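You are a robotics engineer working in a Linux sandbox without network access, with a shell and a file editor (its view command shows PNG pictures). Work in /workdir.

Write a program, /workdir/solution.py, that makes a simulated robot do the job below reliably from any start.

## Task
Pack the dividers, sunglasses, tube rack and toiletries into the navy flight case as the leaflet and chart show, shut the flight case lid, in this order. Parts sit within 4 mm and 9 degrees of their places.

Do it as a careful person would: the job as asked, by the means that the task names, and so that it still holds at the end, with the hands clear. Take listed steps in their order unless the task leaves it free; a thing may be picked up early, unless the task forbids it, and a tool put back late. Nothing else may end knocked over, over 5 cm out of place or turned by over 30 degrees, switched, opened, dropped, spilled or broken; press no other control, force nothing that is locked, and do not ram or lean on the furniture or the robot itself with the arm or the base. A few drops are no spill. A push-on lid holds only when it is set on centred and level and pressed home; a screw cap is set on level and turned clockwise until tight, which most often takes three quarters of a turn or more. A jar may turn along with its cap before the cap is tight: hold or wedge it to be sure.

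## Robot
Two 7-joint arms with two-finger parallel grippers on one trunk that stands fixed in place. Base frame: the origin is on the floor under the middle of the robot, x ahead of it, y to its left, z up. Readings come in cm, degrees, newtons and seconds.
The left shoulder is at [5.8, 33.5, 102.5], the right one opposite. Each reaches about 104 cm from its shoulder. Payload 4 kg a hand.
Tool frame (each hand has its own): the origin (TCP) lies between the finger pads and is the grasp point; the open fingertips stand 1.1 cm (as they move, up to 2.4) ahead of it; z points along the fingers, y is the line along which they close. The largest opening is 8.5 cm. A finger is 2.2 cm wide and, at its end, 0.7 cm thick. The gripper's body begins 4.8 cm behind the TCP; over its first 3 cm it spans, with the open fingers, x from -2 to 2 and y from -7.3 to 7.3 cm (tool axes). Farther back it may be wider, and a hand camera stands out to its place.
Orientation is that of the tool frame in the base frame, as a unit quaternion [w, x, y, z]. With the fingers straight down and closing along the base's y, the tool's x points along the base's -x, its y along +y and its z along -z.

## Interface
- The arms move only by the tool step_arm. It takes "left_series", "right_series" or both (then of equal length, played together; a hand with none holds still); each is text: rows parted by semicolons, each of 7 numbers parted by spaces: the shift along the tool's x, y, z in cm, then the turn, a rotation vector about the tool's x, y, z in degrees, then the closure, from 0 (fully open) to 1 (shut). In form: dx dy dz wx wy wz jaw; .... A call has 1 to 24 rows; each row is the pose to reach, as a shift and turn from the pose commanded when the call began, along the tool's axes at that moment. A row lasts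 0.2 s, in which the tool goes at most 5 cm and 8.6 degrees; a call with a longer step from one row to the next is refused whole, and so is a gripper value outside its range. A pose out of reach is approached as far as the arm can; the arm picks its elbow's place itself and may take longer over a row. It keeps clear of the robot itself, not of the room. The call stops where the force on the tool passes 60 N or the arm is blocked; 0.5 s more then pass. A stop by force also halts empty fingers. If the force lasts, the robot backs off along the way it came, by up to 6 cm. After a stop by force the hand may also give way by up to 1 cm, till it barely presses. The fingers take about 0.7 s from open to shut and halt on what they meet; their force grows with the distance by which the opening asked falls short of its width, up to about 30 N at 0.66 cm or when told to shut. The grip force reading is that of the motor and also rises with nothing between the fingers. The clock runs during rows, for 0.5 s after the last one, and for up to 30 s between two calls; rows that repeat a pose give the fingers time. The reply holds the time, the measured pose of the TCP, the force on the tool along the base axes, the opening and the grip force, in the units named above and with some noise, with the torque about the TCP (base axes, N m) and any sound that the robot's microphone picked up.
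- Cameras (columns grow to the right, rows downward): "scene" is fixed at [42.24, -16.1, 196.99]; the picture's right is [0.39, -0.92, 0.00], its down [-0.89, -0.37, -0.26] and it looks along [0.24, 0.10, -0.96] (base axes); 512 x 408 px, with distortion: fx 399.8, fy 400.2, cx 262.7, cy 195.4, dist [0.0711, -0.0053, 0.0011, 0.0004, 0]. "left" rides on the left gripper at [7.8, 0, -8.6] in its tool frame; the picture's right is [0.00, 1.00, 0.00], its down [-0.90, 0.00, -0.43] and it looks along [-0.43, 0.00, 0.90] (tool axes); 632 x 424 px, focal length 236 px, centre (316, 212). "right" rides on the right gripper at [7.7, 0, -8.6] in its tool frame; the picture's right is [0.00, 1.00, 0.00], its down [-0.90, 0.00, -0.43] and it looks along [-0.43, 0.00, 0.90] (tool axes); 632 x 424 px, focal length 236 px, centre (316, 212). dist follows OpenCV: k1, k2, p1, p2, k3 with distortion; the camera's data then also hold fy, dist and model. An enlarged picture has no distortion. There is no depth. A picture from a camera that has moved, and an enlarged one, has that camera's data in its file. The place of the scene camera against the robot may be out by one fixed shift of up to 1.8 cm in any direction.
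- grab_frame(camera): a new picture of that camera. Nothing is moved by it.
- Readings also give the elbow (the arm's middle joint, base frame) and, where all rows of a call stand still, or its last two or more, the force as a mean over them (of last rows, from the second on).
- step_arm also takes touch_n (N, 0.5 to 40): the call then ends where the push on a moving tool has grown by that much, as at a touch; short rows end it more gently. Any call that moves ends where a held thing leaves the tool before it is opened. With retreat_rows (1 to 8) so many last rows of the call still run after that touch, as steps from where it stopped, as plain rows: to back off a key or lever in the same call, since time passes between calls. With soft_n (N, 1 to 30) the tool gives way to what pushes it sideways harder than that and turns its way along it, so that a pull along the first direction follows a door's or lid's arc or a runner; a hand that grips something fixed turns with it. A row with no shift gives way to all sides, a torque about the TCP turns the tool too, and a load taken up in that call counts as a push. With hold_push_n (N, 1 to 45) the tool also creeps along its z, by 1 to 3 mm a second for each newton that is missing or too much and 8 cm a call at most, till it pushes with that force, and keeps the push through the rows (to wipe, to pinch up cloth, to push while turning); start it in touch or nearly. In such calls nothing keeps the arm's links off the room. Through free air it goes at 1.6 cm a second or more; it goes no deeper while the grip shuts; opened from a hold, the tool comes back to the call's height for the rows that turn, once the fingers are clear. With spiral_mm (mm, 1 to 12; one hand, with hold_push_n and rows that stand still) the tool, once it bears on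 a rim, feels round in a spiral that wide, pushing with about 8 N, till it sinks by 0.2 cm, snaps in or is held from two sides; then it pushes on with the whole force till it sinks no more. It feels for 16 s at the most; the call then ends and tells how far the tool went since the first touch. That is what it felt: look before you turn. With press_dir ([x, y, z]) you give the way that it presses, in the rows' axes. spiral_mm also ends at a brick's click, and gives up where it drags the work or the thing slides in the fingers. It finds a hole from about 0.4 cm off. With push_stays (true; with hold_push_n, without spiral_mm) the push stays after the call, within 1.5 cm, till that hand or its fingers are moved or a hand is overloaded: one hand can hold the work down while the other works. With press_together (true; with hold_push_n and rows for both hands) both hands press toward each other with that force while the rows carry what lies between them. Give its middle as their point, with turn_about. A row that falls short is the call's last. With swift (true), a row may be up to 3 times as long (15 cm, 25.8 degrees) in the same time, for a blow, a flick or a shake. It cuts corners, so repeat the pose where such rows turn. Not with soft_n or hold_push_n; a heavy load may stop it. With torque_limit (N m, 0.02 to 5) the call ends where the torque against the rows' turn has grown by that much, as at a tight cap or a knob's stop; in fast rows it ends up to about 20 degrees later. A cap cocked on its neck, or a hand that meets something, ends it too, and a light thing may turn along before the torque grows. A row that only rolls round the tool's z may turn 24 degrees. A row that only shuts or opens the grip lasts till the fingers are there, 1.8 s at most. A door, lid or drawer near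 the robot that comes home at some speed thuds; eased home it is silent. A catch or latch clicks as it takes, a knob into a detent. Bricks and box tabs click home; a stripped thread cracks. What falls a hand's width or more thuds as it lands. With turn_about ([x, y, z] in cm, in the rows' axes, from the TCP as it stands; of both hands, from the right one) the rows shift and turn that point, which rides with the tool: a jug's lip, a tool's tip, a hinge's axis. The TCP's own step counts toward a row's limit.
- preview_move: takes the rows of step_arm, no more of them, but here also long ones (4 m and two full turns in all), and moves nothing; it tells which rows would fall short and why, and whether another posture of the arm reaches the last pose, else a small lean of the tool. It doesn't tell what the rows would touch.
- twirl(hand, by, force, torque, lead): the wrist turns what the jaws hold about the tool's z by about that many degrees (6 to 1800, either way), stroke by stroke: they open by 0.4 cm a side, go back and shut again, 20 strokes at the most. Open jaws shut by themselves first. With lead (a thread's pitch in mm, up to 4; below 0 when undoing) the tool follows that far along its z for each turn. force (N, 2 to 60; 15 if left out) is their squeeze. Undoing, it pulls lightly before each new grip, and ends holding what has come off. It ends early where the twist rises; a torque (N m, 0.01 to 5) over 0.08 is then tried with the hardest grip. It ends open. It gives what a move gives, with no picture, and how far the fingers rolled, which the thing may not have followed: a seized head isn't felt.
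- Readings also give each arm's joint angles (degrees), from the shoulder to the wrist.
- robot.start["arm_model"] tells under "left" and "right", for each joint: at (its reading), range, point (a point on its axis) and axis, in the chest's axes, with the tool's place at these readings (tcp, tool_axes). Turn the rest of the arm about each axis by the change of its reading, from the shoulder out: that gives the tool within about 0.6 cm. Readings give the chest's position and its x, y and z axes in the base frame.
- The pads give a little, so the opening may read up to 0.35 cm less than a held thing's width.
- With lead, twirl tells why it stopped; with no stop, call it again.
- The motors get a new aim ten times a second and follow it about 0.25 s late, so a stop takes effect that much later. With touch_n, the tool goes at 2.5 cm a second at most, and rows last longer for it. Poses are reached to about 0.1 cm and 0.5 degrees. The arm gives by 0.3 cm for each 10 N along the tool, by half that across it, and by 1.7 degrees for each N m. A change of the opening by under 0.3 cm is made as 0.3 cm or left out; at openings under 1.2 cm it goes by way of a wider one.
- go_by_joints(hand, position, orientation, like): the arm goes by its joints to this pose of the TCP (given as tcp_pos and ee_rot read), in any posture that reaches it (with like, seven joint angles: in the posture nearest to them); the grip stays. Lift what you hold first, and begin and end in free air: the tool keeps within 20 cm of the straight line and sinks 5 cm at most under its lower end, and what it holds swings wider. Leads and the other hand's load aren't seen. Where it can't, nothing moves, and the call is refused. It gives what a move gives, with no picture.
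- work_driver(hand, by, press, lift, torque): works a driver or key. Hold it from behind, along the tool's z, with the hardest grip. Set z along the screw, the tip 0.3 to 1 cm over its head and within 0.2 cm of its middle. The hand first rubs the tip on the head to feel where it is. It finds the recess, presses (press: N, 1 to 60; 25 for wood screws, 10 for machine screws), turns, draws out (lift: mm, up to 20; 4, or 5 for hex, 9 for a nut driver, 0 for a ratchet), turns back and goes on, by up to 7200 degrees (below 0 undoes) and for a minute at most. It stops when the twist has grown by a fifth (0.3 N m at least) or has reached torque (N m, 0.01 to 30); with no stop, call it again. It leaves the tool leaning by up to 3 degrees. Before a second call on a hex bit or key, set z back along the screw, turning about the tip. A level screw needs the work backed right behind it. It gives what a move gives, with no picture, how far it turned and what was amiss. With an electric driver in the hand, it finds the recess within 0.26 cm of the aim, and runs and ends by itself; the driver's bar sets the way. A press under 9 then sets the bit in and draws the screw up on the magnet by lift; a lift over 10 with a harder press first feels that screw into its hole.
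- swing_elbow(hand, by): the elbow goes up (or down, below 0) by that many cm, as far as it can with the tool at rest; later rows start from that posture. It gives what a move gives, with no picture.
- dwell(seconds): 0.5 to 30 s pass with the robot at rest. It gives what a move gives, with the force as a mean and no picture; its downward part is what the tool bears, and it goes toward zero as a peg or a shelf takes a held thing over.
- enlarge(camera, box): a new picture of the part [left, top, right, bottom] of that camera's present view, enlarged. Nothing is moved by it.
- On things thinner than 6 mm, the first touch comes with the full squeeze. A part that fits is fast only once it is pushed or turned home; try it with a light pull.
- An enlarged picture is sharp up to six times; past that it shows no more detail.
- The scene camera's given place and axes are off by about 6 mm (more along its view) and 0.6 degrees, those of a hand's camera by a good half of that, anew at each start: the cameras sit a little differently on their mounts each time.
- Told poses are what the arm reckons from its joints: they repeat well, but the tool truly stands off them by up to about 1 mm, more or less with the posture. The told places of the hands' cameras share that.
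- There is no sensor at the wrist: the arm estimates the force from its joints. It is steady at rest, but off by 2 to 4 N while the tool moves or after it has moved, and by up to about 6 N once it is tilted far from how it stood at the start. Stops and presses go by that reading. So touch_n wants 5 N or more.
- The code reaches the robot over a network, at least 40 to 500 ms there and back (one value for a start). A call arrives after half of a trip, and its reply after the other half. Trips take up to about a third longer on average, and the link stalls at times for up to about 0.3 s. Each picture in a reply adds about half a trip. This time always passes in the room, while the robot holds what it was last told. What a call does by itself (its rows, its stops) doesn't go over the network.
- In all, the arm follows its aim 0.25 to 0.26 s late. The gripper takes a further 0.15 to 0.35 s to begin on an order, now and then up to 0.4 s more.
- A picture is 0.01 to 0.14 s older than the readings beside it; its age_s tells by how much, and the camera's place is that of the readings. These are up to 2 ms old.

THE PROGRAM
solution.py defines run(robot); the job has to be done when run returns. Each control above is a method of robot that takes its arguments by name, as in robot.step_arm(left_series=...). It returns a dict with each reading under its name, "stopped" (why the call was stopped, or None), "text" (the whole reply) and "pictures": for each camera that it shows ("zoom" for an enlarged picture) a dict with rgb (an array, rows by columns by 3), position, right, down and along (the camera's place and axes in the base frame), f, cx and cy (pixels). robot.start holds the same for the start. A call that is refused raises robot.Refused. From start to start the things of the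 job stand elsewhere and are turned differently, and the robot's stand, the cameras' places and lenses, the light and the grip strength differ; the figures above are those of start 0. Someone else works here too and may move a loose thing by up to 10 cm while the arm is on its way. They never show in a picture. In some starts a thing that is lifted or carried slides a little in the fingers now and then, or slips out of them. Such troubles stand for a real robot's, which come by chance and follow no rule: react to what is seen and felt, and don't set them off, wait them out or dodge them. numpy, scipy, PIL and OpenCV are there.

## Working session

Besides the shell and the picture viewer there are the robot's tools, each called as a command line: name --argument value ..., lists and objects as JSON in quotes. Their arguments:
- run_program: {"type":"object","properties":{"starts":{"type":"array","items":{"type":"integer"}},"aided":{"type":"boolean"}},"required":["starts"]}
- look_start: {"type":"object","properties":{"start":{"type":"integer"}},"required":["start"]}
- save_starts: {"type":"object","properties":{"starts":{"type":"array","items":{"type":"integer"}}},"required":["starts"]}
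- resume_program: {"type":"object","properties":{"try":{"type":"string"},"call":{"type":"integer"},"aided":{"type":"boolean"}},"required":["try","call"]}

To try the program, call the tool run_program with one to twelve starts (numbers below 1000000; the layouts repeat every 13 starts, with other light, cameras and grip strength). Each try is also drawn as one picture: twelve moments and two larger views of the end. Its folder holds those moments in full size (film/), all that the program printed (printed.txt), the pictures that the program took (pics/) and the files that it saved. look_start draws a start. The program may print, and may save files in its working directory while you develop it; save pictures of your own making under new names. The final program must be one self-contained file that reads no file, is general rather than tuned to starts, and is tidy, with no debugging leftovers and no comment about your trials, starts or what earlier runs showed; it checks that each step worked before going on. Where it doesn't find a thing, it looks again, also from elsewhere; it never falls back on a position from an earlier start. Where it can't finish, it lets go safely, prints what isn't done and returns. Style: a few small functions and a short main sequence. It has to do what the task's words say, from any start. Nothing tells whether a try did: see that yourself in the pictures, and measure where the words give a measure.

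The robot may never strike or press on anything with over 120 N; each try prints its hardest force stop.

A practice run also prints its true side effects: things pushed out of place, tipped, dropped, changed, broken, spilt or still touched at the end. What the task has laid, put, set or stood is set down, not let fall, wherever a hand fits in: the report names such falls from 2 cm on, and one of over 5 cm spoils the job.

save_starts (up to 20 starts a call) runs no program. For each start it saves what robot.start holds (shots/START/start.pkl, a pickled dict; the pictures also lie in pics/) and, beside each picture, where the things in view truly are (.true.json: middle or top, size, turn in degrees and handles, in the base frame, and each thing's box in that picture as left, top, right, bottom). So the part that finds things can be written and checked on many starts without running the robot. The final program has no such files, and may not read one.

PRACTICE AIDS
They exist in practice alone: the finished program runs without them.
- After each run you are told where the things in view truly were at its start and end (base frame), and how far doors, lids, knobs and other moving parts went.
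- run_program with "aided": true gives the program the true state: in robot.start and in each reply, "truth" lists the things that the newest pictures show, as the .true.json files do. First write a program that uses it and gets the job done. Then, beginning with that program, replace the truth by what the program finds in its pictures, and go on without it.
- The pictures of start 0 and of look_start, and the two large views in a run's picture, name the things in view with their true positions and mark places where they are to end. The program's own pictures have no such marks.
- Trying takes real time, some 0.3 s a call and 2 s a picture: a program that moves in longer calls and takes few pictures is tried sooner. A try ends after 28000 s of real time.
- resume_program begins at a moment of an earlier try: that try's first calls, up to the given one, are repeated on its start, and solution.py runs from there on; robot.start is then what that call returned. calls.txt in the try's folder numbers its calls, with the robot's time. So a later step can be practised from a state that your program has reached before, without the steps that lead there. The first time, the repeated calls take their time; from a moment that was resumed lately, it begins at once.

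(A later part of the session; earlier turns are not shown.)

```bash
cd /workdir; sed -n 1,420p final.py
```

```text
"""Packs the flight case as its leaflet and chart show, then shuts the lid.

Lengths are in cm and angles in degrees; a pose is a 4 x 4 matrix. Things are found by their
colours in the hand cameras' pictures and measured by fitting their shapes to the edges there.
"""
import itertools
from contextlib import suppress
from functools import cached_property, lru_cache

import cv2
import numpy as np
from scipy.linalg import block_diag
from scipy.spatial import ConvexHull
from scipy.spatial.transform import Rotation


class Trouble(Exception):
    """A step did not go as it should."""


# ---------------------------------------------------------------- geometry

UP, NEVER = np.array([0.0, 0.0, 1.0]), float("inf")


def turn(axis, degrees):
    c, s = np.cos(np.radians(degrees)), np.sin(np.radians(degrees))
    return np.array({"x": [[1, 0, 0], [0, c, -s], [0, s, c]], "y": [[c, 0, s], [0, 1, 0], [-s, 0, c]],
                     "z": [[c, -s, 0], [s, c, 0], [0, 0, 1]]}[axis])


def pose(place=(0, 0, 0), axes=np.eye(3)):
    T = np.eye(4)
    T[:3, :3], T[:3, 3] = axes, place
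    return T


def inv(T):
    return pose(-T[:3, 3] @ T[:3, :3], T[:3, :3].T)


def apply(T, points):
    return np.asarray(points) @ T[:3, :3].T + T[:3, 3]


def shifted(T, by):
    return pose(by) @ T


def raised(T, by):
    return shifted(T, by * UP)


def unit(v):
    return v / (np.linalg.norm(v, axis=-1, keepdims=True) + 1e-12)


def cross(a, b):
    return a[..., [1, 2, 0]] * b[..., [2, 0, 1]] - a[..., [2, 0, 1]] * b[..., [1, 2, 0]]


def rotvec(axes):
    return Rotation.from_matrix(axes).as_rotvec(degrees=True)


def nudged(T, step):
    """T shifted by step[:3] and turned about its own origin by the rotation vector step[3:]."""
    return pose(T[:3, 3] + step[:3], Rotation.from_rotvec(step[3:], degrees=True).as_matrix() @ T[:3, :3])


def offset(T, to):
    """The step that nudges T to the other pose."""
    return np.r_[to[:3, 3] - T[:3, 3], rotvec(to[:3, :3] @ T[:3, :3].T)]


def apart(T, to):
    """Distance and angle between two poses."""
    return np.linalg.norm(offset(T, to).reshape(2, 3), axis=1)


def between(T, to, count):
    step = offset(T, to)
    return [nudged(T, step * k / count) for k in range(1, count + 1)]


def turned(T, point, axes):
    """T turned about a point of its own frame."""
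    return T @ pose(point - axes @ point, axes)


def cheapest(candidates, examine, bound=NEVER, slack=0.1):
    """Of candidates (least cost, item) the cheapest within some slack, where examine(item) gives (further cost, result)."""
    best = None
    for cost, item in sorted((candidate for candidate in candidates if candidate[0] < bound), key=lambda candidate: candidate[0]):
        if cost >= bound - slack * (best is not None):
            break
        further, result = examine(item)
        if cost + further < bound:
            bound, best = cost + further, result
    return (NEVER if best is None else bound), best


# A block is a box or a cylinder about its z, as five rows: three axes, centre, half sizes.
# A cylinder's second half size is 0. A body is an array of blocks.
NOTHING = np.zeros((0, 5, 3))


def block(x0, x1, y0, y1, z0, z1):
    low, high = np.array([x0, y0, z0]), np.array([x1, y1, z1])
    return np.vstack([np.eye(3), (low + high) / 2, abs(high - low) / 2])[None]


def drum(radius, z0, z1):
    return block(-radius, radius, 0, 0, z0, z1)


def along(section, start, end, beyond=0.0):
    """A block's section, drawn out from one point to another with its x kept as near to x as may be."""
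    start, end = np.array(start, float), np.array(end, float)
    z = unit(end - start)
    y = unit(cross(z, np.array([1, 1e-6, 0])))
    half = [*section[0, 4, :2], np.linalg.norm(end - start) / 2 + beyond]
    return np.array([[cross(y, z), y, z, (start + end) / 2, half]])


def moved(T, body):
    out = body.copy()
    out[:, :4] = body[:, :4] @ T[:3, :3].T
    out[:, 3] += T[:3, 3]
    return out


def extent(body, lines):
    """How far each block reaches from its centre along each of its lines."""
    c, half = abs(lines @ body[:, :3].transpose(0, 2, 1)), body[:, None, 4]
    across = np.where(half[..., 1] == 0, half[..., 0] * np.hypot(c[..., 0], c[..., 1]), (c * half)[..., :2].sum(-1))
    return across + c[..., 2] * half[..., 2]


def gaps(body, others, far=3.0):
    """The gap from each block of a body to the nearest of the others; below 0 they overlap."""
    out = np.full(len(body), far)
    half = np.where(others[:, 4] == 0, others[:, 4, :1], others[:, 4])
    local = np.einsum("jab,ijb->ija", others[:, :3], body[:, None, 3] - others[:, 3])
    rough = np.linalg.norm(np.maximum(abs(local) - half, 0), axis=2) - np.linalg.norm(body[:, 4], axis=1)[:, None]
    i, j = np.nonzero(rough < far)
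    a, b = body[i], others[j]
    way = (b[:, 3] - a[:, 3])[:, None]
    crossed = cross(a[:, :3, None], b[:, None, :3]).reshape(-1, 9, 3)
    radial = [cross(c[:, 2:3], cross(way, c[:, 2:3])) for c in (a, b)]
    lines = unit(np.concatenate([a[:, :3], b[:, :3], unit(crossed + 1e-6), *radial], 1) + 1e-9)
    np.minimum.at(out, i, (abs((lines * way).sum(2)) - extent(a, lines) - extent(b, lines)).max(1))
    return out


def first_hit(eye, rays, body, grown=0.0):
    """In lengths of each ray, how far from the eye it meets a block of the body."""
    half = (np.where(body[:, 4] == 0, body[:, 4, :1], body[:, 4]) + grown).T[:, :, None]
    start = np.einsum("jab,jb->aj", body[:, :3], eye - body[:, 3])[:, :, None]
    slope = 1 / (body[:, :3].transpose(1, 0, 2) @ rays.T + 1e-9)
    middle, spread = -start * slope, half * abs(slope)
    enter, leave = (middle - spread).max(0), (middle + spread).min(0)
    return np.where((enter < leave) & (enter > 0), enter, 1e3).min(0, initial=1e3)


# ---------------------------------------------------------------- the robot's shape and reach

SIDES, OTHER = {"left": 1, "right": -1}, {"left": "right", "right": "left"}
UPPER_ARM, FOREARM, HAND, JAWS = 42.08, 31.43, 30.95, 8.5
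JOINT_SIGNS = {"left": np.array([-1, 1, 1, 1, 1, 1, 1]), "right": np.array([1, 1, -1, 1, -1, 1, -1])}
JOINT_LIMITS = np.array([160, 115, 160, 138, 135, 109, 155])
FLANGE = np.diag([-1.0, -1.0, 1.0])
CAMERA = pose([7.7, 0, -8.6], turn("y", -25.5) @ turn("z", 90))
FOCAL, FIELD = 236.0, np.array([632.0, 424.0])


def shoulder(side):
    return np.array([6.0, 33.0 * SIDES[side], 102.48])


def fingertip(width):
    """How far ahead of the TCP the fingers end at this opening."""
    return np.sqrt(5.75 ** 2 - (width / 2 - 0.55) ** 2) - 3.3


@lru_cache(None)
def hand_body(width):
    """The hand in its tool frame; its first two blocks are the pads."""
    y, z = width / 2, fingertip(width)
    swing = np.radians(40.05 - 7.4) - np.arcsin((y - 0.55) / 5.75)
    crank = 3.06 + 3.18 * np.cos(swing), -8.35 + 3.18 * np.sin(swing)
    body = [block(-1.1, 1.1, s * y, s * (y + 0.73), z - 3.75, z) for s in (1, -1)]
    for s in (1, -1):
        body += [block(-0.75, 0.75, s * (y + 0.5), s * (y + 1.1), z - 2.0, z - 0.6),
                 block(-0.75, 0.75, s * (y + 0.5), s * (y + 1.36), z - 4.5, z - 2.0),
                 along(block(-1.95, 1.95, -0.6, 0.6, 0, 1), (0, s * 1.32, -7.75), (0, s * (y + 0.77), z - 4.45), 0.6),
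                 along(block(-1.4, 1.4, -0.6, 0.6, 0, 1), (0, s * crank[0], crank[1]), (0, s * (y + 2.57), z - 5.1), 0.6),
                 block(-1.4, 1.4, s * (y + 0.5), s * (y + 2.6), z - 6.0, z - 4.1)]
    body += [block(-1.6, 1.6, -2.4, 2.4, -7, -4.8), block(-1.6, 1.6, -4.3, 4.3, -10, -6.2), drum(3.8, -15, -9.8),
             drum(4.2, -HAND, -15), block(3, 7.8, -4.6, 4.6, -18.5, -14.6), block(-5.8, -3, -1.7, 1.7, -12.1, -8.3),
             moved(CAMERA, block(-1.3, 1.3, -1.3, 1.3, -2.7, -0.3))]
    return np.concatenate(body)


def tool_axes(tilt, heading, roll):
    """Fingers tilted from straight down toward a heading, with the camera's side toward the heading roll."""
    return turn("z", heading) @ turn("y", -tilt) @ turn("z", roll - heading) @ np.diag([1.0, -1.0, -1.0])


def arm_chain(side, joints):
    """The tool's pose and the forearm's body at these joint angles."""
    q = joints * JOINT_SIGNS[side]
    upper = turn("z", q[0]) @ turn("y", q[1])
    fore = upper @ turn("z", q[2]) @ turn("y", q[3])
    tool = fore @ turn("z", q[4]) @ turn("y", q[5]) @ turn("z", q[6]) @ FLANGE
    elbow = shoulder(side) + UPPER_ARM * upper[:, 2]
    wrist = elbow + FOREARM * fore[:, 2]
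    hinge = (fore @ turn("z", q[4]))[:, 1]
    links = [along(drum(5.0, 0, 1), elbow, wrist, 3.0), along(drum(4.0, 0, 1), wrist - 5.5 * hinge, wrist + 5.5 * hinge)]
    return pose(wrist + HAND * tool[:, 2], tool), np.concatenate(links)


def stretch(side, T):
    return np.linalg.norm(T[..., :3, 3] - HAND * T[..., :3, 2] - shoulder(side), axis=-1)


def posture(side, T):
    """Joint angles for a tool pose with the elbow up and a little outward, or None."""
    reach = T[:3, 3] - HAND * T[:3, 2] - shoulder(side)
    length = np.linalg.norm(reach)
    if not 28 < length < 73.1:
        return None
    line = reach / length
    foot = (UPPER_ARM ** 2 - FOREARM ** 2 + length ** 2) / (2 * length)
    up = unit(UP - line * line[2])
    out = cross(up, line) * SIDES[side]
    for swing in np.radians([25, 40, 12, 55]):
        elbow = line * foot + np.sqrt(UPPER_ARM ** 2 - foot ** 2) * (np.cos(swing) * up + np.sin(swing) * out)
        q, frame = [], np.eye(3)
        for link in (elbow, reach - elbow, T[:3, 2]):
            x, y, z = unit(link) @ frame
            q += [np.degrees(np.arctan2(y, x)), np.degrees(np.arctan2(np.hypot(x, y), z))]
            frame = frame @ turn("z", q[-2]) @ turn("y", q[-1])
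        roll = frame.T @ T[:3, :3] @ FLANGE
        q = np.r_[q, np.degrees(np.arctan2(roll[1, 0], roll[0, 0]))]
        if abs(q[4]) > 120:
            q = (q * [1, 1, 1, 1, 1, -1, 1] + [180, 180, 180, 180, 0, 180, 0]) % 360 - 180
        if (abs(q) < JOINT_LIMITS).all() and abs(q[5]) > 10:
            return q * JOINT_SIGNS[side]
    return None


def clearance(side, tool, width, obstacles, load=NOTHING):
    """The least gap between the obstacles and the hand with its forearm and load; -9 out of reach."""
    joints = posture(side, tool)
    if joints is None:
        return -9.0
    body = moved(tool, np.concatenate([hand_body(round(width, 1)), load]))
    return min(gaps(body, obstacles).min(), gaps(arm_chain(side, joints)[1], obstacles).min() - 0.7)


def lifted(side, tool, by):
    """The tool raised, and drawn in toward the shoulder as far as its reach demands."""
    tool = raised(tool, by)
    inward = unit((shoulder(side) - tool[:3, 3]) * [1, 1, 0])
    while stretch(side, tool) > 72.8:
        tool = shifted(tool, 0.25 * inward)
    return tool


def backed(tool, by):
    return tool @ pose(-by * UP)


# ---------------------------------------------------------------- colours

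# Each colour against the table top, as a cloud in shades(): its weight, its mean, and the lower
# triangle of the Cholesky factor of its covariance.
PALETTE = [
    ("wood", 6, (0.011, 0.007, -0.048), (0.0199, -0.0205, 0.0380, -0.0428, -0.0275, 0.0983)),
    ("shade", 3, (0.011, 0.036, -0.262), (0.0241, -0.0362, 0.0371, 0.0348, -0.0229, 0.1513)),
    ("tray", 1.5, (0.004, 0.174, -0.700), (0.0315, -0.0258, 0.0298, -0.0123, 0.0110, 0.1966)),
    ("navy", 2, (-0.367, 0.575, -0.769), (0.0612, -0.0504, 0.0310, -0.0365, 0.0348, 0.2152)),
    ("lining", 1.5, (-0.144, 0.157, 0.074), (0.0162, -0.0112, 0.0266, -0.1255, 0.0666, 0.2252)),
    ("lens", 0.3, (-0.039, 0.160, -1.366), (0.1605, -0.1820, 0.1353, -0.1533, -0.1128, 0.4124)),
    ("black", 1.5, (0.015, 0.038, -1.218), (0.1056, -0.0659, 0.1309, -0.0730, -0.1075, 0.3210)),
    ("tan", 1, (0.134, -0.013, -0.385), (0.0434, -0.0687, 0.0376, -0.2065, 0.0400, 0.2883)),
    ("white", 1, (-0.198, 0.297, 0.482), (0.0256, -0.0146, 0.0289, -0.0534, 0.0468, 0.1606)),
    ("white", 1, (-0.185, 0.281, 0.309), (0.0435, -0.0396, 0.0298, -0.2237, 0.0715, 0.1874)),
    ("white", 1, (-0.176, 0.253, 0.323), (0.0362, -0.0342, 0.0246, -0.2720, 0.0738, 0.1872)),
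    ("green", 1, (-0.866, 0.008, -0.535), (0.1403, 0.0313, 0.0460, 0.0779, 0.2295, 0.2534)),
    ("yellow", 1, (0.008, -0.758, -0.172), (0.0500, -0.1228, 0.1884, -0.2361, 0.0607, 0.2127)),
    ("orange", 1, (0.258, -0.654, -0.329), (0.0465, -0.1488, 0.1753, -0.1561, -0.0477, 0.1096)),
    ("purple", 1, (0.077, 0.741, -0.304), (0.0750, 0.0824, 0.1234, -0.1911, 0.0749, 0.1381)),
    ("plum", 1, (0.090, 0.562, -1.013), (0.0278, -0.0020, 0.1642, -0.0863, 0.0063, 0.2074)),
    ("leaf", 1, (-0.526, -0.274, -0.297), (0.1241, 0.1139, 0.1204, 0.0574, 0.1791, 0.1387)),
    ("moss", 1, (-0.383, -0.241, -1.173), (0.0821, -0.0060, 0.0522, -0.0302, 0.0292, 0.1624)),
    ("pink", 1, (0.226, 0.383, -0.016), (0.0468, 0.0035, 0.0661, -0.1295, 0.0935, 0.0985)),
    ("blue", 1, (-0.601, 0.713, -0.371), (0.1034, -0.0431, 0.0307, -0.0598, 0.0377, 0.2286)),
    ("gold", 1, (-0.013, -0.296, -0.032), (0.0346, -0.0300, 0.0479, -0.1736, 0.0125, 0.0981)),
    ("red", 1, (0.840, 0.160, -0.574), (0.1430, 0.0177, 0.1105, -0.0662, 0.2080, 0.1373)),
    ("teal", 1, (-0.889, 0.352, -0.139), (0.1546, -0.0157, 0.0300, -0.0078, 0.1438, 0.1490)),
    ("steel", 0.3, (0.023, -0.018, -0.406), (0.0452, -0.0690, 0.0389, -0.0882, 0.0328, 0.1089)),
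    ("mint", 1, (-0.950, 0.101, -0.138), (0.1463, 0.0314, 0.0264, 0.0940, 0.0321, 0.0752)),
    ("grey", 1, (-0.217, 0.368, -0.072), (0.0377, -0.0323, 0.0251, -0.2086, 0.0457, 0.1858)),
    ("grey", 0.5, (-0.083, 0.205, -0.721), (0.0283, -0.0174, 0.0348, -0.0197, 0.0334, 0.1902)),
]
COLOURS = list(dict.fromkeys(name for name, *_ in PALETTE))


# ---------------------------------------------------------------- shapes


def brick(x0, x1, y0, y1, z0, z1, bevel=0.0):
    corners = np.array(list(itertools.product((x0, x1), (y0, y1), (z0, z1))), float)
    inward = np.sign(corners.mean(0) - corners) * bevel
    return np.vstack([corners + inward * mask for mask in 1 - np.eye(3)]) if bevel else corners


def circle(radius, z, x=0.0, y=0.0, depth=None, count=32):
    a = np.arange(count) * 2 * np.pi / count
    return np.c_[x + radius * np.cos(a), y + (depth or radius) * np.sin(a), np.full(count, z)]


def lathe(*rings):
    return np.vstack([circle(radius, z) for radius, z in rings])


def oblong(x0, x1, y0, y1, z):
    return np.array([(x0, y0, z), (x1, y0, z), (x1, y1, z), (x0, y1, z)], float)


class Shape:
    """How a thing looks: convex pieces (colour, corners) and outlines (colour, corners, normals) on its faces.

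    The edges of both are sampled every step; an edge shows where it is a silhouette or a sharp fold.
    Lines printed on its sides are easily taken for its lettering, so they serve only for fine fitting.
    """

    def __init__(self, pieces, body, outlines=(), step=0.2):
        self.body, self.pieces = np.concatenate(body), pieces
        self.corners = np.vstack([corners for _, corners in pieces])
        self.centre = (self.corners.min(0) + self.corners.max(0)) / 2
        self.radius = np.linalg.norm(self.corners - self.centre, axis=1).max()
        hulls = [ConvexHull(corners) for _, corners in pieces]
        planes = [np.unique(hull.equations.round(5), axis=0) for hull in hulls]
        self.planes, self.firsts = np.vstack(planes), np.cumsum([0] + [len(p) for p in planes[:-1]])
        edges = [(a, b, normal, normal, COLOURS.index(colour), -1) for colour, loop, normals in outlines
                 for a, b, normal in zip(loop, np.roll(loop, -1, 0), np.broadcast_to(normals, loop.shape))]
        for k, (hull, (colour, corners)) in enumerate(zip(hulls, pieces)):
            for face, corner in np.argwhere(hull.neighbors > np.arange(hull.nsimplex)[:, None]):
                normals = hull.equations[[face, hull.neighbors[face, corner]], :3]
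                if colour and normals[0] @ normals[1] < 0.9999:
                    edges.append((*corners[np.delete(hull.simplices[face], corner)], *normals, COLOURS.index(colour), k))
        a, b, n1, n2, colour, piece = map(np.array, zip(*edges))
        length = np.linalg.norm(b - a, axis=1)
        count = np.maximum(length / step, 1).astype(int)
        of = np.repeat(np.arange(len(a)), count)
        points = a[of] + (b - a)[of] * np.concatenate([(np.arange(n) + 0.5) / n for n in count])[:, None]
        alike = np.array([COLOURS.index(c) if c else -1 for c, _ in pieces]) == colour[of, None]
        sunk = self.depths(points) < np.where(alike & (piece[of, None] >= 0), 0.012, -0.03)
        keep = ~(sunk & (piece[of, None] != np.arange(len(pieces)))).any(1)
        of = of[keep]
        self.points, self.ways, self.n1, self.n2, self.colour = points[keep], unit(b - a)[of], n1[of], n2[of], colour[of]
        self.length, self.printed = (length / count)[of], (piece[of] < 0) & (self.n1[:, 2] == 0)
        self.sharp = (piece[of] < 0) | ((self.n1 * self.n2).sum(1) < 0.1)

    def depths(self, points):
        """How far each point is outside each piece."""
        return np.maximum.reduceat(points @ self.planes[:, :3].T + self.planes[:, 3], self.firsts, axis=1)

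    @cached_property
    def probes(self):
        """Points inside the shape for each of its colours, and points just round it."""
        margin, count = np.clip(0.11 * self.radius, 0.55, 1.6), int(min(22 * self.radius, 150))
        points = np.random.default_rng(0).uniform(self.corners.min(0) - 2 * margin, self.corners.max(0) + 2 * margin, (24000, 3))
        depths = np.vstack([self.depths(some) for some in np.split(points, 48)])
        colours = np.array([COLOURS.index(colour) for colour, _ in self.pieces])
        lens = colours == COLOURS.index("lens")
        last = (depths < 0.1 * lens)[:, ::-1].argmax(1)
        within = np.where(depths.min(1) < 0, colours[::-1][last], -1)
        return ({colour: points[within == colour][:count] for colour in set(colours[~lens])},
                points[abs(depths.min(1) - margin) < 0.3 * margin][:count])

    def seen_from(self, eye):
        """The edge samples that show from a point, and which of them are silhouettes."""
        way = eye - self.points
        front1, front2 = (self.n1 * way).sum(1) > 0, (self.n2 * way).sum(1) > 0
        i = np.flatnonzero((front1 != front2) | (self.sharp & front1))
        here = self.points[i] @ self.planes[:, :3].T + self.planes[:, 3] + 0.025
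        there = self.planes[:, :3] @ eye + self.planes[:, 3] + 0.025
        t = here / (here - there + 1e-12)
        enter = np.maximum.reduceat(np.where(here > 0, np.where(there > 0, 2, t), 0), self.firsts, axis=1)
        leave = np.minimum.reduceat(np.where(there > 0, t, 1), self.firsts, axis=1)
        i = i[~(enter < leave).any(1)]
        return i, (front1 != front2)[i]


def walls(z0, z1):
    """The four rounded walls of the case or its lid, and their blocks."""
    pieces, body = [], []
    for s in (1, -1):
        for limits, ends in (((-9.6, 9.6, s * 13.08, s * 13.48), [9.1, 99, 99]), ((s * 9.2, s * 9.6, -13.5, 13.5), [99, 13, 99])):
            corners = np.vstack([brick(*limits, z0 + rise, z1 - rise) + inset * np.sign(brick(*limits, 0, 0).mean(0) - brick(*limits, 0, 0))
                                 for rise, inset in ((0.2, 0), (0.09, 0.03), (0.02, 0.1), (0, 0.18))])
            pieces.append(("navy", np.clip(corners, -np.array(ends), ends)))
            body.append(block(*limits, z0, z1))
    return pieces, body


FLOOR, INSERT, RIM = 0.6, 1.5, 4.0
SLOTS = (6.15, 2.55, -1.05)
HINGE, LID_OPEN, LID_AJAR = pose([9.8, 0, RIM]), 100.0, 54.0


def case_shape():
    """Its x points to the hinge, its y to the left."""
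    pieces, body = walls(0, RIM)
    inner = [(-9.2, 9.2, -3.09, -2.7, 0.4, 3.6), (-9.2, -3.0, -2.7, 13.1, 0.4, INSERT)]
    ribs = [(x + s * 0.27, x + s * 0.55, y, y + 0.48, 0.4, 3.4) for x in SLOTS for s in (1, -1) for y in (-2.7, 12.6)]
```

```bash
cd /workdir; sed -n 420,850p final.py
```

```text
    ribs = [(x + s * 0.27, x + s * 0.55, y, y + 0.48, 0.4, 3.4) for x in SLOTS for s in (1, -1) for y in (-2.7, 12.6)]
    pieces += [(None, brick(-9.4, 9.4, -13.3, 13.3, 0.1, FLOOR - 0.1))]
    pieces += [("lining", brick(*b)) for b in inner] + [("navy", brick(*b)) for b in ribs]
    body += [block(*b) for b in inner + [(-9.6, 9.6, -13.5, 13.5, 0, FLOOR)]]
    body += [block(x - 0.55, x + 0.55, y, y + 0.48, 0.4, 3.4) for x in SLOTS for y in (-2.7, 12.6)]
    loops = [oblong(-8.85, 8.85, -12.72, 12.72, FLOOR), circle(2.09, INSERT, -6.1, 10.4), circle(1.68, INSERT, -6.1, 5.2),
             oblong(-8.18, -4.02, -1.79, 1.79, INSERT)]
    return Shape(pieces, body, [("lining", loop, UP) for loop in loops], 0.35)


def lid_shape():
    """Its origin is the middle of its rim, with the case's axes when shut."""
    pieces, body = walls(0, 6.95)
    pieces += [(None, brick(-9.4, 9.4, -13.3, 13.3, 6.6, 6.9)), ("tan", brick(-11.35, -9.6, -2.15, 2.15, 0.5, 1.0, 0.1))]
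    body += [block(-9.6, 9.6, -13.5, 13.5, 6.4, 7.0), block(-11.35, -9.6, -2.15, 2.15, 0.5, 1.0)]
    return Shape(pieces, body, [("lining", oblong(-9.1, 9.1, -12.74, 12.74, 6.5), -UP)], 0.6)


def lid_pose(case, angle):
    return case @ HINGE @ pose(axes=turn("y", angle)) @ pose([-HINGE[0, 3], 0, 0])


def open_case_shape():
    """The case with its open lid, roughly."""
    halves = [(np.eye(4), (0, RIM), (FLOOR, RIM)), (lid_pose(np.eye(4), LID_OPEN), (0, 7), (0, 6.5))]
    return Shape([piece for T, outer, inner in halves for piece in (("navy", apply(T, brick(-9.6, 9.6, -13.5, 13.5, *outer))),
                                                                    ("lining", apply(T, brick(-8.8, 8.8, -12.7, 12.7, *inner))))], [NOTHING], step=5)


def divider_shape():
    tenons = [(s * 7.25, s * 7.8, -0.2, 0.2, 0.2, 3.0) for s in (1, -1)]
    pieces = [("tan", brick(-7.3, 7.3, -0.55, 0.55, 0, 3.0, 0.16))] + [("tan", brick(*t)) for t in tenons]
    return Shape(pieces, [block(-7.3, 7.3, -0.55, 0.55, 0, 3.0)] + [block(*t) for t in tenons])


def sunglasses_shape(colour, roundness):
    """Folded and upright, with the lenses toward -y."""
    def oval(x, inset, *ys):
        a = (np.arange(28) + 0.5) * np.pi / 14
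        c, s = (np.sign(v) * abs(v) ** roundness for v in (np.cos(a), np.sin(a)))
        return np.vstack([np.c_[x + (2.7 - inset) * c, np.full(28, y), 2.5 + (2.5 - inset) * s] for y in ys])

    pieces = [(colour, brick(-1, 1, -1.05, -0.48, 3.25, 3.9, 0.05))]
    body = [block(-6.1, 6.1, -1.05, -0.45, 1.1, 3.9), block(-6.87, 6.87, 0.09, 1.0, 3.3, 4.25)]
    temple = [(6.86, 4.28), (6.86, 3.35), (-1.9, 3.92), (-1.7, 3.29), (-3.75, 2.97), (-3.35, 2.32), (-5.36, 0.45), (-5.05, 0)]
    for s, y in ((1, 0.59), (-1, 0.09)):
        pieces += [(colour, np.vstack([oval(s * 3.39, 0, -0.87, -0.63), oval(s * 3.39, 0.21, -1.05, -0.45)])),
                   (colour, brick(s * 5.7, s * 6.86, -1.05, y - 0.03, 3.33, 4.25, 0.05)),
                   ("lens", oval(s * 3.39, 0.6, -1.0, -0.5)[::2])]
        pieces += [(colour, np.array([(s * x, v, z) for x, z in temple[k:k + 4] for v in (y, y + 0.41)])) for k in (0, 2, 4)]
        bends = [(-s * x, y + 0.2, z) for x, z in ((1.8, 3.6), (3.55, 2.65), (5.2, 0.22))]
        body += [block(s * 1.25, s * 5.55, -1.05, -0.45, 0, 5.0), block(s * 5.7, s * 6.87, -1.05, 0.1, 3.3, 4.25)]
        body += [along(block(-0.3, 0.3, -0.2, 0.2, 0, 1), a, b) for a, b in zip(bends, bends[1:])]
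    return Shape(pieces, body)


HOLES = [(x, y) for x in (6.6, 2.2, -2.2, -6.6) for y in (2.8, -2.8)]
RACK_PLACE, RACK_TOP = (0, -8.1, FLOOR), 1.5


def rack_shape(packed=False):
    """Once it is packed, the plate's own edges are lost in the shadow of the walls."""
    plate, handle = (-9.1, 9.1, -4.9, 4.9, 0, RACK_TOP), (-2.0, 2.0, -0.36, 0.36, 1.3, 4.0)
    return Shape([(None if packed else "white", brick(*plate)), ("white", brick(*handle, 0.08))], [block(*plate), block(*handle)],
                 [("white", circle(1.28, RACK_TOP, x, y), UP) for x, y in HOLES], 0.3)


def tube_shape(colour, cap, height):
    """On its cap, with the crimp along x."""
    third, crimp = (height - 2) / 3, circle(1.76, height, depth=0.07, count=8)
    rings = [circle(1.18, 2.0), circle(1.3, 2 + 0.6 * third, depth=1.1), circle(1.44, 2 + 1.25 * third, depth=0.89), crimp]
    return Shape([(cap, lathe((1.02, 0), (1.18, 0.18), (1.18, 2.0))), (colour, np.vstack(rings))],
                 [drum(1.2, 0, 2 + third), block(-1.55, 1.55, -0.95, 0.95, 2 + third, 2 + 2 * third),
                  block(-1.75, 1.75, -0.6, 0.6, 2 + 2 * third, height)], [(colour, crimp, UP)], 0.15)


def bottle_shape(colour, cap, stripe, neck, cap_radius, height):
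    shoulder_rings = [(1.2, neck - 0.35), (0.8, neck)] if cap_radius < 1.2 else [(1.2, neck)]
    outlines = [(colour, circle(1.23, stripe + s * 0.07), circle(1, 0)) for s in (1, -1)]
    outlines += [(cap, circle(cap_radius - 0.2, height), UP)] * (cap != "white")
    return Shape([(colour, lathe((1.1, 0), (1.2, 0.1), *shoulder_rings)),
                  (cap, lathe((cap_radius, neck), (cap_radius, height - 0.2), (cap_radius - 0.2, height)))],
                 [drum(1.2, 0, neck), drum(cap_radius, neck, height)], outlines, 0.15)


def pot_shape(colour, top, bottom, radius, height):
    return Shape([(colour, lathe((radius - 0.1, 0), (radius, 0.1), (radius, height - 0.2), (radius - 0.2, height))),
                  (top, lathe((radius - 0.25, height - 0.6), (radius - 0.25, height - 0.04)))], [drum(radius, 0, height)],
                 [(top, circle(radius - 0.2, height), UP), (bottom, circle(radius - 0.1, 0), -UP)] * (top != colour), 0.15)


def plug_shape():
    """With its round hole toward -x."""
    holes = [circle(0.29, 3.6, -0.8, count=12)] + [oblong(0, 0.8, y - 0.1, y + 0.1, 3.6) for y in (0.65, -0.65)]
    return Shape([("grey", brick(-2, 2, -1.7, 1.7, 0, 3.6, 0.16))], [block(-2, 2, -1.7, 1.7, 0, 3.6)],
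                 [("grey", hole, UP) for hole in holes], 0.12)


# ---------------------------------------------------------------- seeing

SHADE_LOW, SHADE_STEP, SHADE_BINS = np.float32([-1.6, -1.7, -2.6]), np.float32([0.03, 0.05, 0.14]), (100, 58, 26)


def shades(rgb):
    """Red over green, blue over green and brightness, as logarithms."""
    return np.log(rgb + np.float32(8)) @ np.float32([[1, 0, 1 / 3], [-1, -1, 1 / 3], [0, 1, 1 / 3]])


@lru_cache(None)
def colour_table():
    """For each bin of shades, how likely each colour is."""
    grid = SHADE_LOW + SHADE_STEP * (np.indices(SHADE_BINS).reshape(3, -1).T + 0.5)
    odds = np.zeros((len(COLOURS), len(grid)), np.float32)
    for name, share, mean, (a, b, c, d, e, f) in PALETTE:
        off = np.linalg.solve([[a, 0, 0], [b, c, 0], [d, e, f]], (grid - mean).T)
        odds[COLOURS.index(name)] += share * (1 + (off ** 2).sum(0) / 8) ** -5.5 / (a * c * f)
    return (odds / (odds.sum(0) + 0.05)).T.copy(), odds / (odds + 1.0 + np.where(np.arange(len(COLOURS))[:, None] > 1, odds[:2].sum(0), 0))


class Placed:
    """Something whose pose is estimated, with its shape if it has one."""

    def __init__(self, where=None, shape=None):
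        self.pose, self.shape = where, shape

    @property
    def body(self):
        return moved(self.pose, self.shape.body)


def outline(thing, T=None):
    return apply(thing.pose if T is None else T, thing.shape.corners)


class View:
    """A picture, with the tool's pose (stand) and the camera's mount that it was taken from."""

    def __init__(self, picture, stand, mount, hands):
        self.stand, self.mount, self.hands = stand, mount, hands
        self.f, self.middle = picture["f"], np.array([picture["cx"], picture["cy"]])
        self.rgb, self.size = cv2.GaussianBlur(picture["rgb"], (0, 0), 0.8), np.array(picture["rgb"].shape[1::-1])

    @property
    def camera(self):
        return self.stand.pose @ self.mount.pose

    def project(self, points):
        local = apply(inv(self.camera), points)
        return local[..., :2] / np.maximum(local[..., 2:], 0.1) * self.f + self.middle, local[..., 2]

    def rays(self, pixels):
        return np.c_[(pixels - self.middle) / self.f, np.ones(len(pixels))] @ self.camera[:3, :3].T

    def holds(self, pixels, border=3):
        return ((pixels > border) & (pixels < self.size - border)).all(-1)

    def bins(self, rgb):
        """The bins of these colours' shades, measured against the table top as this camera sees it."""
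        cells = ((shades(rgb) - self.mount.wood - SHADE_LOW) / SHADE_STEP).astype(np.int32)
        return np.ravel_multi_index(np.moveaxis(cells, -1, 0), SHADE_BINS, mode="clip")

    def open_depths(self, others):
        """For every fourth pixel, how far the view is clear of the hands and the other blocks."""
        pixels = np.indices(self.size // 4 + 1).transpose(1, 2, 0) * 4.0 + 2
        eye, rays = self.camera[:3, 3], np.array_split(self.rays(pixels.reshape(-1, 2)), 16)
        depths = [np.minimum(first_hit(eye, some, self.hands, 0.3), first_hit(eye, some, others)) for some in rays]
        return np.concatenate(depths).reshape(pixels.shape[:2])


def wood_shade(views):
    """The shade of the table top, which fills most of these views."""
    values = np.vstack([shades(view.rgb[::6, ::6]).reshape(-1, 3) for view in views])
    return np.median(values[(abs(values - [0.26, -0.42, 4.9]) < [0.2, 0.2, 0.7]).all(1)], axis=0)


def facing(views, thing):
    """The views that have some of the thing in them."""
    def has(view):
        pixel, depth = view.project(apply(thing.pose, thing.shape.centre))
        return depth > 0 and view.holds(pixel, -0.6 * thing.shape.radius * view.f / depth)
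    return [view for view in views if has(view)]


def showing(thing, view, others):
    """The thing's edge samples that a view should show, and which of them are silhouettes."""
    eye = view.camera[:3, 3]
    i, rim = thing.shape.seen_from(apply(inv(thing.pose), eye))
    points = apply(thing.pose, thing.shape.points[i])
    pixels, depth = view.project(points)
    shows = view.holds(pixels) & (depth > 2)
    shows[shows] = ((first_hit(eye, points[shows] - eye, view.hands, 0.1) > 1 - 0.3 / depth[shows])
                    & (first_hit(eye, points[shows] - eye, others) > 1 - 0.15 / depth[shows]))
    return i[shows], rim[shows]


def match_edges(thing, view, i, rim, reach):
    """For each edge sample, the plane through the eye and the picture's edge nearby, and how sure that edge is."""
    shape, axes = thing.shape, thing.pose[:3, :3]
    points = apply(thing.pose, shape.points[i])
    pixels, depth = view.project(points)
    lengthwise = unit(view.project(points + 0.02 * shape.ways[i] @ axes.T)[0] - pixels)
    across = lengthwise[:, ::-1] * [-1, 1]
    outward = view.project(points + 0.02 * (shape.n1[i] + shape.n2[i]) @ axes.T)[0] - pixels
    across *= np.where((across * outward).sum(1) < 0, -1, 1)[:, None]
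    spread = np.maximum(reach * view.f / depth, 1.2)[:, None]
    stride = np.maximum(spread / 6, 1)
    steps = np.arange(-14.0, 15.0) * stride
    line = pixels[:, None] + steps[..., None] * across[:, None]
    rgb = sum(cv2.remap(view.rgb, (line + k * lengthwise[:, None] - 0.5).astype(np.float32), None, cv2.INTER_LINEAR,
                        borderMode=cv2.BORDER_REPLICATE) / np.float32(3) for k in (-2, 0, 2))
    profile = np.log(rgb + 25)
    slope = np.linalg.norm(profile[:, 2:] - profile[:, :-2], axis=2)
    own = colour_table()[1][shape.colour[i, None], view.bins(rgb)]
    inside, outside = own[:, :-4], own[:, 4:]
    likeness = np.where(rim[:, None], inside * (1 - 0.6 * outside), np.maximum(inside, outside))
    peak = (slope[:, 1:-1] >= np.maximum(slope[:, 2:], slope[:, :-2])) & (abs(steps[:, 2:-2]) < 2 * spread)
    clear = np.clip(slope[:, 1:-1] / 0.2 - 0.15, 0, 1.5)
    score = peak * np.sqrt(clear) * (0.2 + likeness) * np.exp(-0.5 * (steps[:, 2:-2] / spread) ** 2)
    row, best = np.arange(len(i)), score.argmax(1)
    a, b, c = (slope[row, best + k] for k in range(3))
    shift = steps[row, best + 2] + stride[:, 0] * np.clip(0.5 * (a - c) / (a - 2 * b + c - 1e-9), -1, 1)
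    found = pixels + shift[:, None] * across
    normals = unit(cross(view.rays(found), view.rays(found + 10 * lengthwise)))
    sure = (score[row, best] > 0) * np.minimum(clear[row, best], 1) * (0.2 + 0.8 * likeness[row, best])
    return points, normals, sure, depth / view.f


def springs(placed, leeway, frame=None):
    """What holds a pose near its estimate, given its leeway along and about the axes of a frame (its own, or another)."""
    frame = placed.pose if frame is None else frame
    lever = np.eye(6)
    lever[:3, 3:] = np.radians(cross(np.eye(3), frame[:3, 3] - placed.pose[:3, 3])).T
    scaled = np.kron(np.eye(2), frame[:3, :3].T) @ lever / np.array(leeway, float)[:, None]
    return {placed: scaled.T @ scaled}


def fit(things, views, free, reaches, others):
    """Moves the poses in free (each with its springs) till the things' edges lie on the pictures'.

    Gives for each thing how well its edges are met, from 0 to 1, and how much edge was to be seen.
    """
    slots = {placed: np.arange(6 * k, 6 * k + 6) for k, placed in enumerate(free)}
    before = {placed: placed.pose for placed in free}
    stiffness = block_diag(*free.values())
    for round_, reach in enumerate(reaches):
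        if round_ % 3 == 0:
            blocks = {thing: np.concatenate([others] + [t.body for t in things if t is not thing]) for thing in things}
            sights = [(thing, view, *showing(thing, view, blocks[thing])) for thing in things for view in facing(views, thing)]
        met, terms = {thing: np.zeros(2) for thing in things}, []
        for thing, view, i, rim in (sight for sight in sights if (~sight[0].shape.printed[sight[2]]).sum() > 3):
            i, rim = (values[~thing.shape.printed[i] | (reach < 0.22)] for values in (i, rim))
            points, normals, sure, pixel = match_edges(thing, view, i, rim, reach)
            miss = (normals * (points - view.camera[:3, 3])).sum(1)
            slant = (unit(points - view.camera[:3, 3]) @ thing.pose[:3, :3] * thing.shape.ways[i]).sum(1)
            length, noise = thing.shape.length[i] * np.minimum(3 - 3 * slant ** 2, 1), np.hypot(0.03, 0.7 * pixel)
            met[thing] += length @ (sure * np.exp(-0.5 * (miss / (1.5 * noise)) ** 2)), length.sum()
            columns, slopes = [np.zeros(0, int)], [np.zeros((len(i), 0))]
            for placed, sign, frame in ((thing, 1, np.eye(4)), (view.stand, -1, np.eye(4)), (view.mount, -1, view.stand.pose)):
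                if placed in slots:
                    n, arm = normals @ frame[:3, :3], apply(inv(frame), points) - placed.pose[:3, 3]
                    columns.append(slots[placed])
                    slopes.append(sign * np.c_[n, np.radians(cross(arm, n))])
            terms.append((np.concatenate(columns), np.hstack(slopes), miss, sure * length / noise ** 2, noise))
        home, step = np.concatenate([offset(placed.pose, before[placed]) for placed in free]), np.zeros(len(stiffness))
        for width in (0.8, 0.5, 0.4, 0.3):
            hessian, pull = stiffness.copy(), stiffness @ home
            for columns, slopes, miss, weight, noise in terms:
                weighted = slopes.T * (weight / (1 + ((miss + slopes @ step[columns]) / np.maximum(width * reach, 0.6 * noise)) ** 2))
                hessian[np.ix_(columns, columns)] += weighted @ slopes
                pull[columns] -= weighted @ miss
            step = np.linalg.solve(hessian, pull)
        for placed, slot in slots.items():
            placed.pose = nudged(placed.pose, step[slot])
    return {thing: (good / (total + 3), total) for thing, (good, total) in met.items()}


class Votes:
    """For each cell of a box of space, how much of each colour the views show in line with it."""

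    def __init__(self, views, low, high, step, others):
        self.low, self.step = np.array(low, float), step
        self.size = np.ceil((high - self.low) / step).astype(int)
        layer = self.low + step * np.indices((*self.size[:2], 1)).reshape(3, -1).T
        depths, table = [view.open_depths(others) for view in views], colour_table()[0]
        self.shares = np.zeros((len(COLOURS), self.size[2], len(layer)), np.uint8)
        for z in range(self.size[2]):
            sums, count = np.zeros((len(layer), len(COLOURS)), np.float32), np.full((len(layer), 1), 0.7)
            for view, clear in zip(views, depths):
                pixels, depth = view.project(layer + z * step * UP)
                i = np.flatnonzero(view.holds(pixels) & (depth > 2))
                i = i[depth[i] < clear[tuple(pixels[i].astype(int).T // 4)] + step]
                sums[i] += table[view.bins(view.rgb[tuple(pixels[i].astype(int).T[::-1])])]
                count[i] += 1
            self.shares[:, z] = (100 * sums / count).T

    def floor(self, *colours):
        """Which cells of the lowest layer mostly show these colours."""
        return np.uint8(self.shares[[COLOURS.index(colour) for colour in colours], 0].sum(0).reshape(self.size[:2]) > 45)

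    def places(self, cells):
        return self.low[:2] + self.step * np.reshape(cells, (-1, 2))

    def cells(self, points):
        return np.clip(np.rint((points[:, :2] - self.low[:2]) / self.step), 0, self.size[:2] - 1).astype(np.int32)

    def covered(self, things):
        """Which cells of a layer lie under these things."""
        mask = np.zeros(self.size[:2], np.uint8)
        for thing in things:
            cv2.fillConvexPoly(mask, cv2.convexHull(self.cells(outline(thing))[:, ::-1].copy()), 1)
        return mask

    def matches(self, shape, stances):
        """Each stance (a pose at x = y = 0) moved to the cells where it fits best, as (score, pose), best first."""
        inside, around = shape.probes
        area, pad = self.size[0] * self.size[1], int(2 * shape.radius / self.step + 4) * self.size[1]
        shares = {colour: np.pad(self.shares[colour], ((0, 0), (pad, pad))).astype(np.int16) for colour in inside}
        anything = sum(shares.values()) ** 2 // 100
        shares = {colour: share ** 2 // 100 + anything for colour, share in shares.items()}

        def mean(volume, points):
            x, y, z = np.rint((points - self.low * UP) / self.step).astype(int).T
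            keep = (z >= 0) & (z < self.size[2])
            total = np.zeros(area, np.int16)
            for start, level in zip(pad + x[keep] * self.size[1] + y[keep], z[keep]):
                total += volume[level, start:start + area]
            return total.astype(np.float32) / max(keep.sum(), 1)

        found = []
        for stance in stances:
            means = [mean(shares[colour], apply(stance, points)) for colour, points in inside.items()]
            score = (np.sqrt(means[0] * means[-1]) / 2 - mean(anything, apply(stance, around))).reshape(self.size[:2]) / 100
            for _ in range(7):
                x, y = np.unravel_index(score.argmax(), score.shape)
                found.append((score[x, y], shifted(stance, [*(self.low[:2] + self.step * np.array([x, y])), 0])))
                near = int(2.5 / self.step)
                score[max(x - near, 0):x + near + 1, max(y - near, 0):y + near + 1] = -1
        return sorted(found, key=lambda match: -match[0])


def find_boards(votes):
    """The leaflet and the chart, as blocks that lean back from the long white edges at their feet."""
    white, pale = votes.floor("white"), cv2.dilate(votes.floor("white", "grey", "lining"), np.ones((4, 1)), anchor=(0, 0))
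    edge = cv2.dilate(white & ~np.roll(white, 1, 0) & np.roll(votes.floor("wood", "shade"), 3, 0), np.ones((2, 1)), anchor=(0, 0))
    boards = [NOTHING]
    for _ in range(2):
        lines = cv2.HoughLinesP(edge, 1.5, np.radians(0.5), 40, minLineLength=22 / votes.step, maxLineGap=16 / votes.step)
        if lines is None:
            break
        ends = max(lines.reshape(-1, 2, 2).tolist(), key=lambda ends: np.sum(cv2.line(0 * edge, *ends, 1, 2) & edge))
        columns, rows = np.transpose(ends)
        line = np.polyfit(columns, rows, 1)
        across = np.arange(edge.shape[1])
        breaks = across[pale[np.clip(np.polyval(line, across), 0, len(edge) - 1).astype(int), across] == 0]
        columns = [breaks[breaks < min(columns)].max(initial=0), breaks[breaks > max(columns)].min(initial=across[-1])]
        cells = np.c_[np.polyval(line, columns), columns]
        cv2.line(edge, *cells[:, ::-1].astype(int).tolist(), 0, 25)
        right, left = votes.places(cells)
        half = np.linalg.norm(left - right) / 2 + 1
        foot = pose([*(right + left) / 2, votes.low[2]], turn("z", -np.degrees(np.arctan(line[0]))) @ turn("y", 25))
        boards.append(moved(foot, block(0, 25, -half, half, 0, 35)))
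    return np.concatenate(boards)


def find_tray(votes):
    """The low brown tray, as a block."""
    brown = cv2.morphologyEx(votes.floor("tray"), cv2.MORPH_OPEN, np.ones((7, 7)))
    patches = cv2.findContours(cv2.morphologyEx(brown, cv2.MORPH_CLOSE, np.ones((35, 35))), cv2.RETR_EXTERNAL, cv2.CHAIN_APPROX_NONE)[0]
    if not patches:
        return NOTHING
    (x, y), sides, yaw = cv2.minAreaRect(np.float32(votes.places(max(patches, key=cv2.contourArea)[..., ::-1])))
    a, b = np.array(sides) / 2 + 0.3
    return moved(pose((x, y, votes.low[2]), turn("z", yaw)), block(-a, a, -b, b, -1, 0.45))


# ---------------------------------------------------------------- the things to pack

# For each kind of part: how deep it goes into its holder, and how well its edges must be met to count as seen.
ENTRY = {"divider": 3.4, "sunglasses": 3.4, "rack": 3.4, "tube": 1.5, "bottle": 1.5, "plug": 0.9, "pot": 0.9}
WELL_SEEN = {"divider": 0.4, "sunglasses": 0.48, "rack": 0.6, "tube": 0.35, "bottle": 0.4, "plug": 0.38, "pot": 0.3}
COARSE, FINE = (0.7, 0.5, 0.3, 0.3, 0.2, 0.1), (0.25, 0.2, 0.15, 0.1, 0.1, 0.06)
SNUG, LOOSE, FLAT = [0.1, 0.06, 0.1, 1.2, 1.5, 1.2], [1, 1, 0.3, 3, 3, 10], [2, 2, 2, 0.01, 0.01, 8]


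class Part(Placed):
    """A thing to pack. Its place is given in its holder, the case or the rack; turns about its z by twin look alike.

    Its play is how it may shift and turn between the pads, against which a divider lies flat.
    Its failures are the places of the TCP where setting it down did not work; its misses, in its own frame, where taking it did not.
    """

    def __init__(self, name, kind, shape, place, yaw=0.0, twin=360):
        super().__init__(None, shape)
        self.name, self.kind, self.twin = name, kind, twin
        self.place = pose(place, turn("z", yaw))
        self.twins = np.array([pose(axes=turn("z", yaw)) for yaw in range(0, 360, twin or 12)])
        self.play = np.multiply(SNUG, [1, 1, 1, 0.04 if kind == "divider" else 1, 1, 1])
        self.long, self.tumbled, self.failures, self.misses = kind in ("divider", "sunglasses", "rack"), False, [], []

    def error(self, T):
        """By what distance and angle the part is off a pose, but for turns that look alike."""
        angle = min(apart(self.pose, twin)[1] for twin in T @ self.twins)
        if not self.twin:
            angle = np.degrees(np.arccos(np.clip(self.pose[:3, 2] @ T[:3, 2], -1, 1)))
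        return np.array([np.linalg.norm(apply(self.pose, self.shape.centre) - apply(T, self.shape.centre)), angle])

    def stances(self, level, upset):
        """How it may rest over the origin: as laid out (upset 0), fallen over (1), or aslant and on top of things (2)."""
        rolls = range(0, 360, 30) if upset == 2 else [0, 60, 90, 120, 180, 240, 270, 300] if self.kind == "sunglasses" else [0, 90, 180, 270] if upset else [0]
        pitches = [0, 20, -20] if upset == 2 else [0, 90, -90] if upset and self.kind == "plug" else [0]
        rises = np.arange(0.1, 5.5, 0.7) if upset == 2 else (0.1, 0.65)
        out = []
        for roll, pitch in itertools.product(rolls, pitches):
            rest = pose(axes=turn("y", pitch) @ turn("x", roll)) @ pose(-self.shape.centre)
            low = apply(rest, self.shape.corners)[:, 2].min()
            yaws = np.arange(0, 360 if roll or pitch else self.twin or 1, min(40 / self.shape.radius, 15))
            out += [pose((level + rise - low) * UP, turn("z", yaw)) @ rest for yaw in yaws for rise in rises]
        return out


def packing_list():
    """The parts in the leaflet's order, with their places as the chart shows them."""
    divider = divider_shape()
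    parts = [Part("divider", "divider", divider, (x, 5.2, FLOOR), -90, 180) for x in SLOTS]
    parts += [Part(f"{colour} sunglasses", "sunglasses", sunglasses_shape(colour, roundness), (x, 5.2, FLOOR), -90)
              for colour, roundness, x in (("white", 0.8, 7.95), ("green", 0.98, 4.35), ("yellow", 0.665, 0.75))]
    parts.append(Part("tube rack", "rack", rack_shape(), RACK_PLACE, 0, 180))
    tubes = {"sun cream": ("orange", "white", 8.7), "night cream": ("purple", "plum", 8.1),
             "foot cream": ("leaf", "moss", 8.7), "face wash": ("pink", "white", 8.1)}
    bottles = {"hand gel": ("blue", "white", 2.14, 5.8, 0.9, 7.4), "perfume": ("black", "gold", 1.61, 4.5, 1.2, 7.2),
               "lip balm": ("red", "red", 1.44, 3.5, 1.2, 6.4), "eye drops": ("white", "teal", 1.5, 4.12, 0.78, 6.0)}
```

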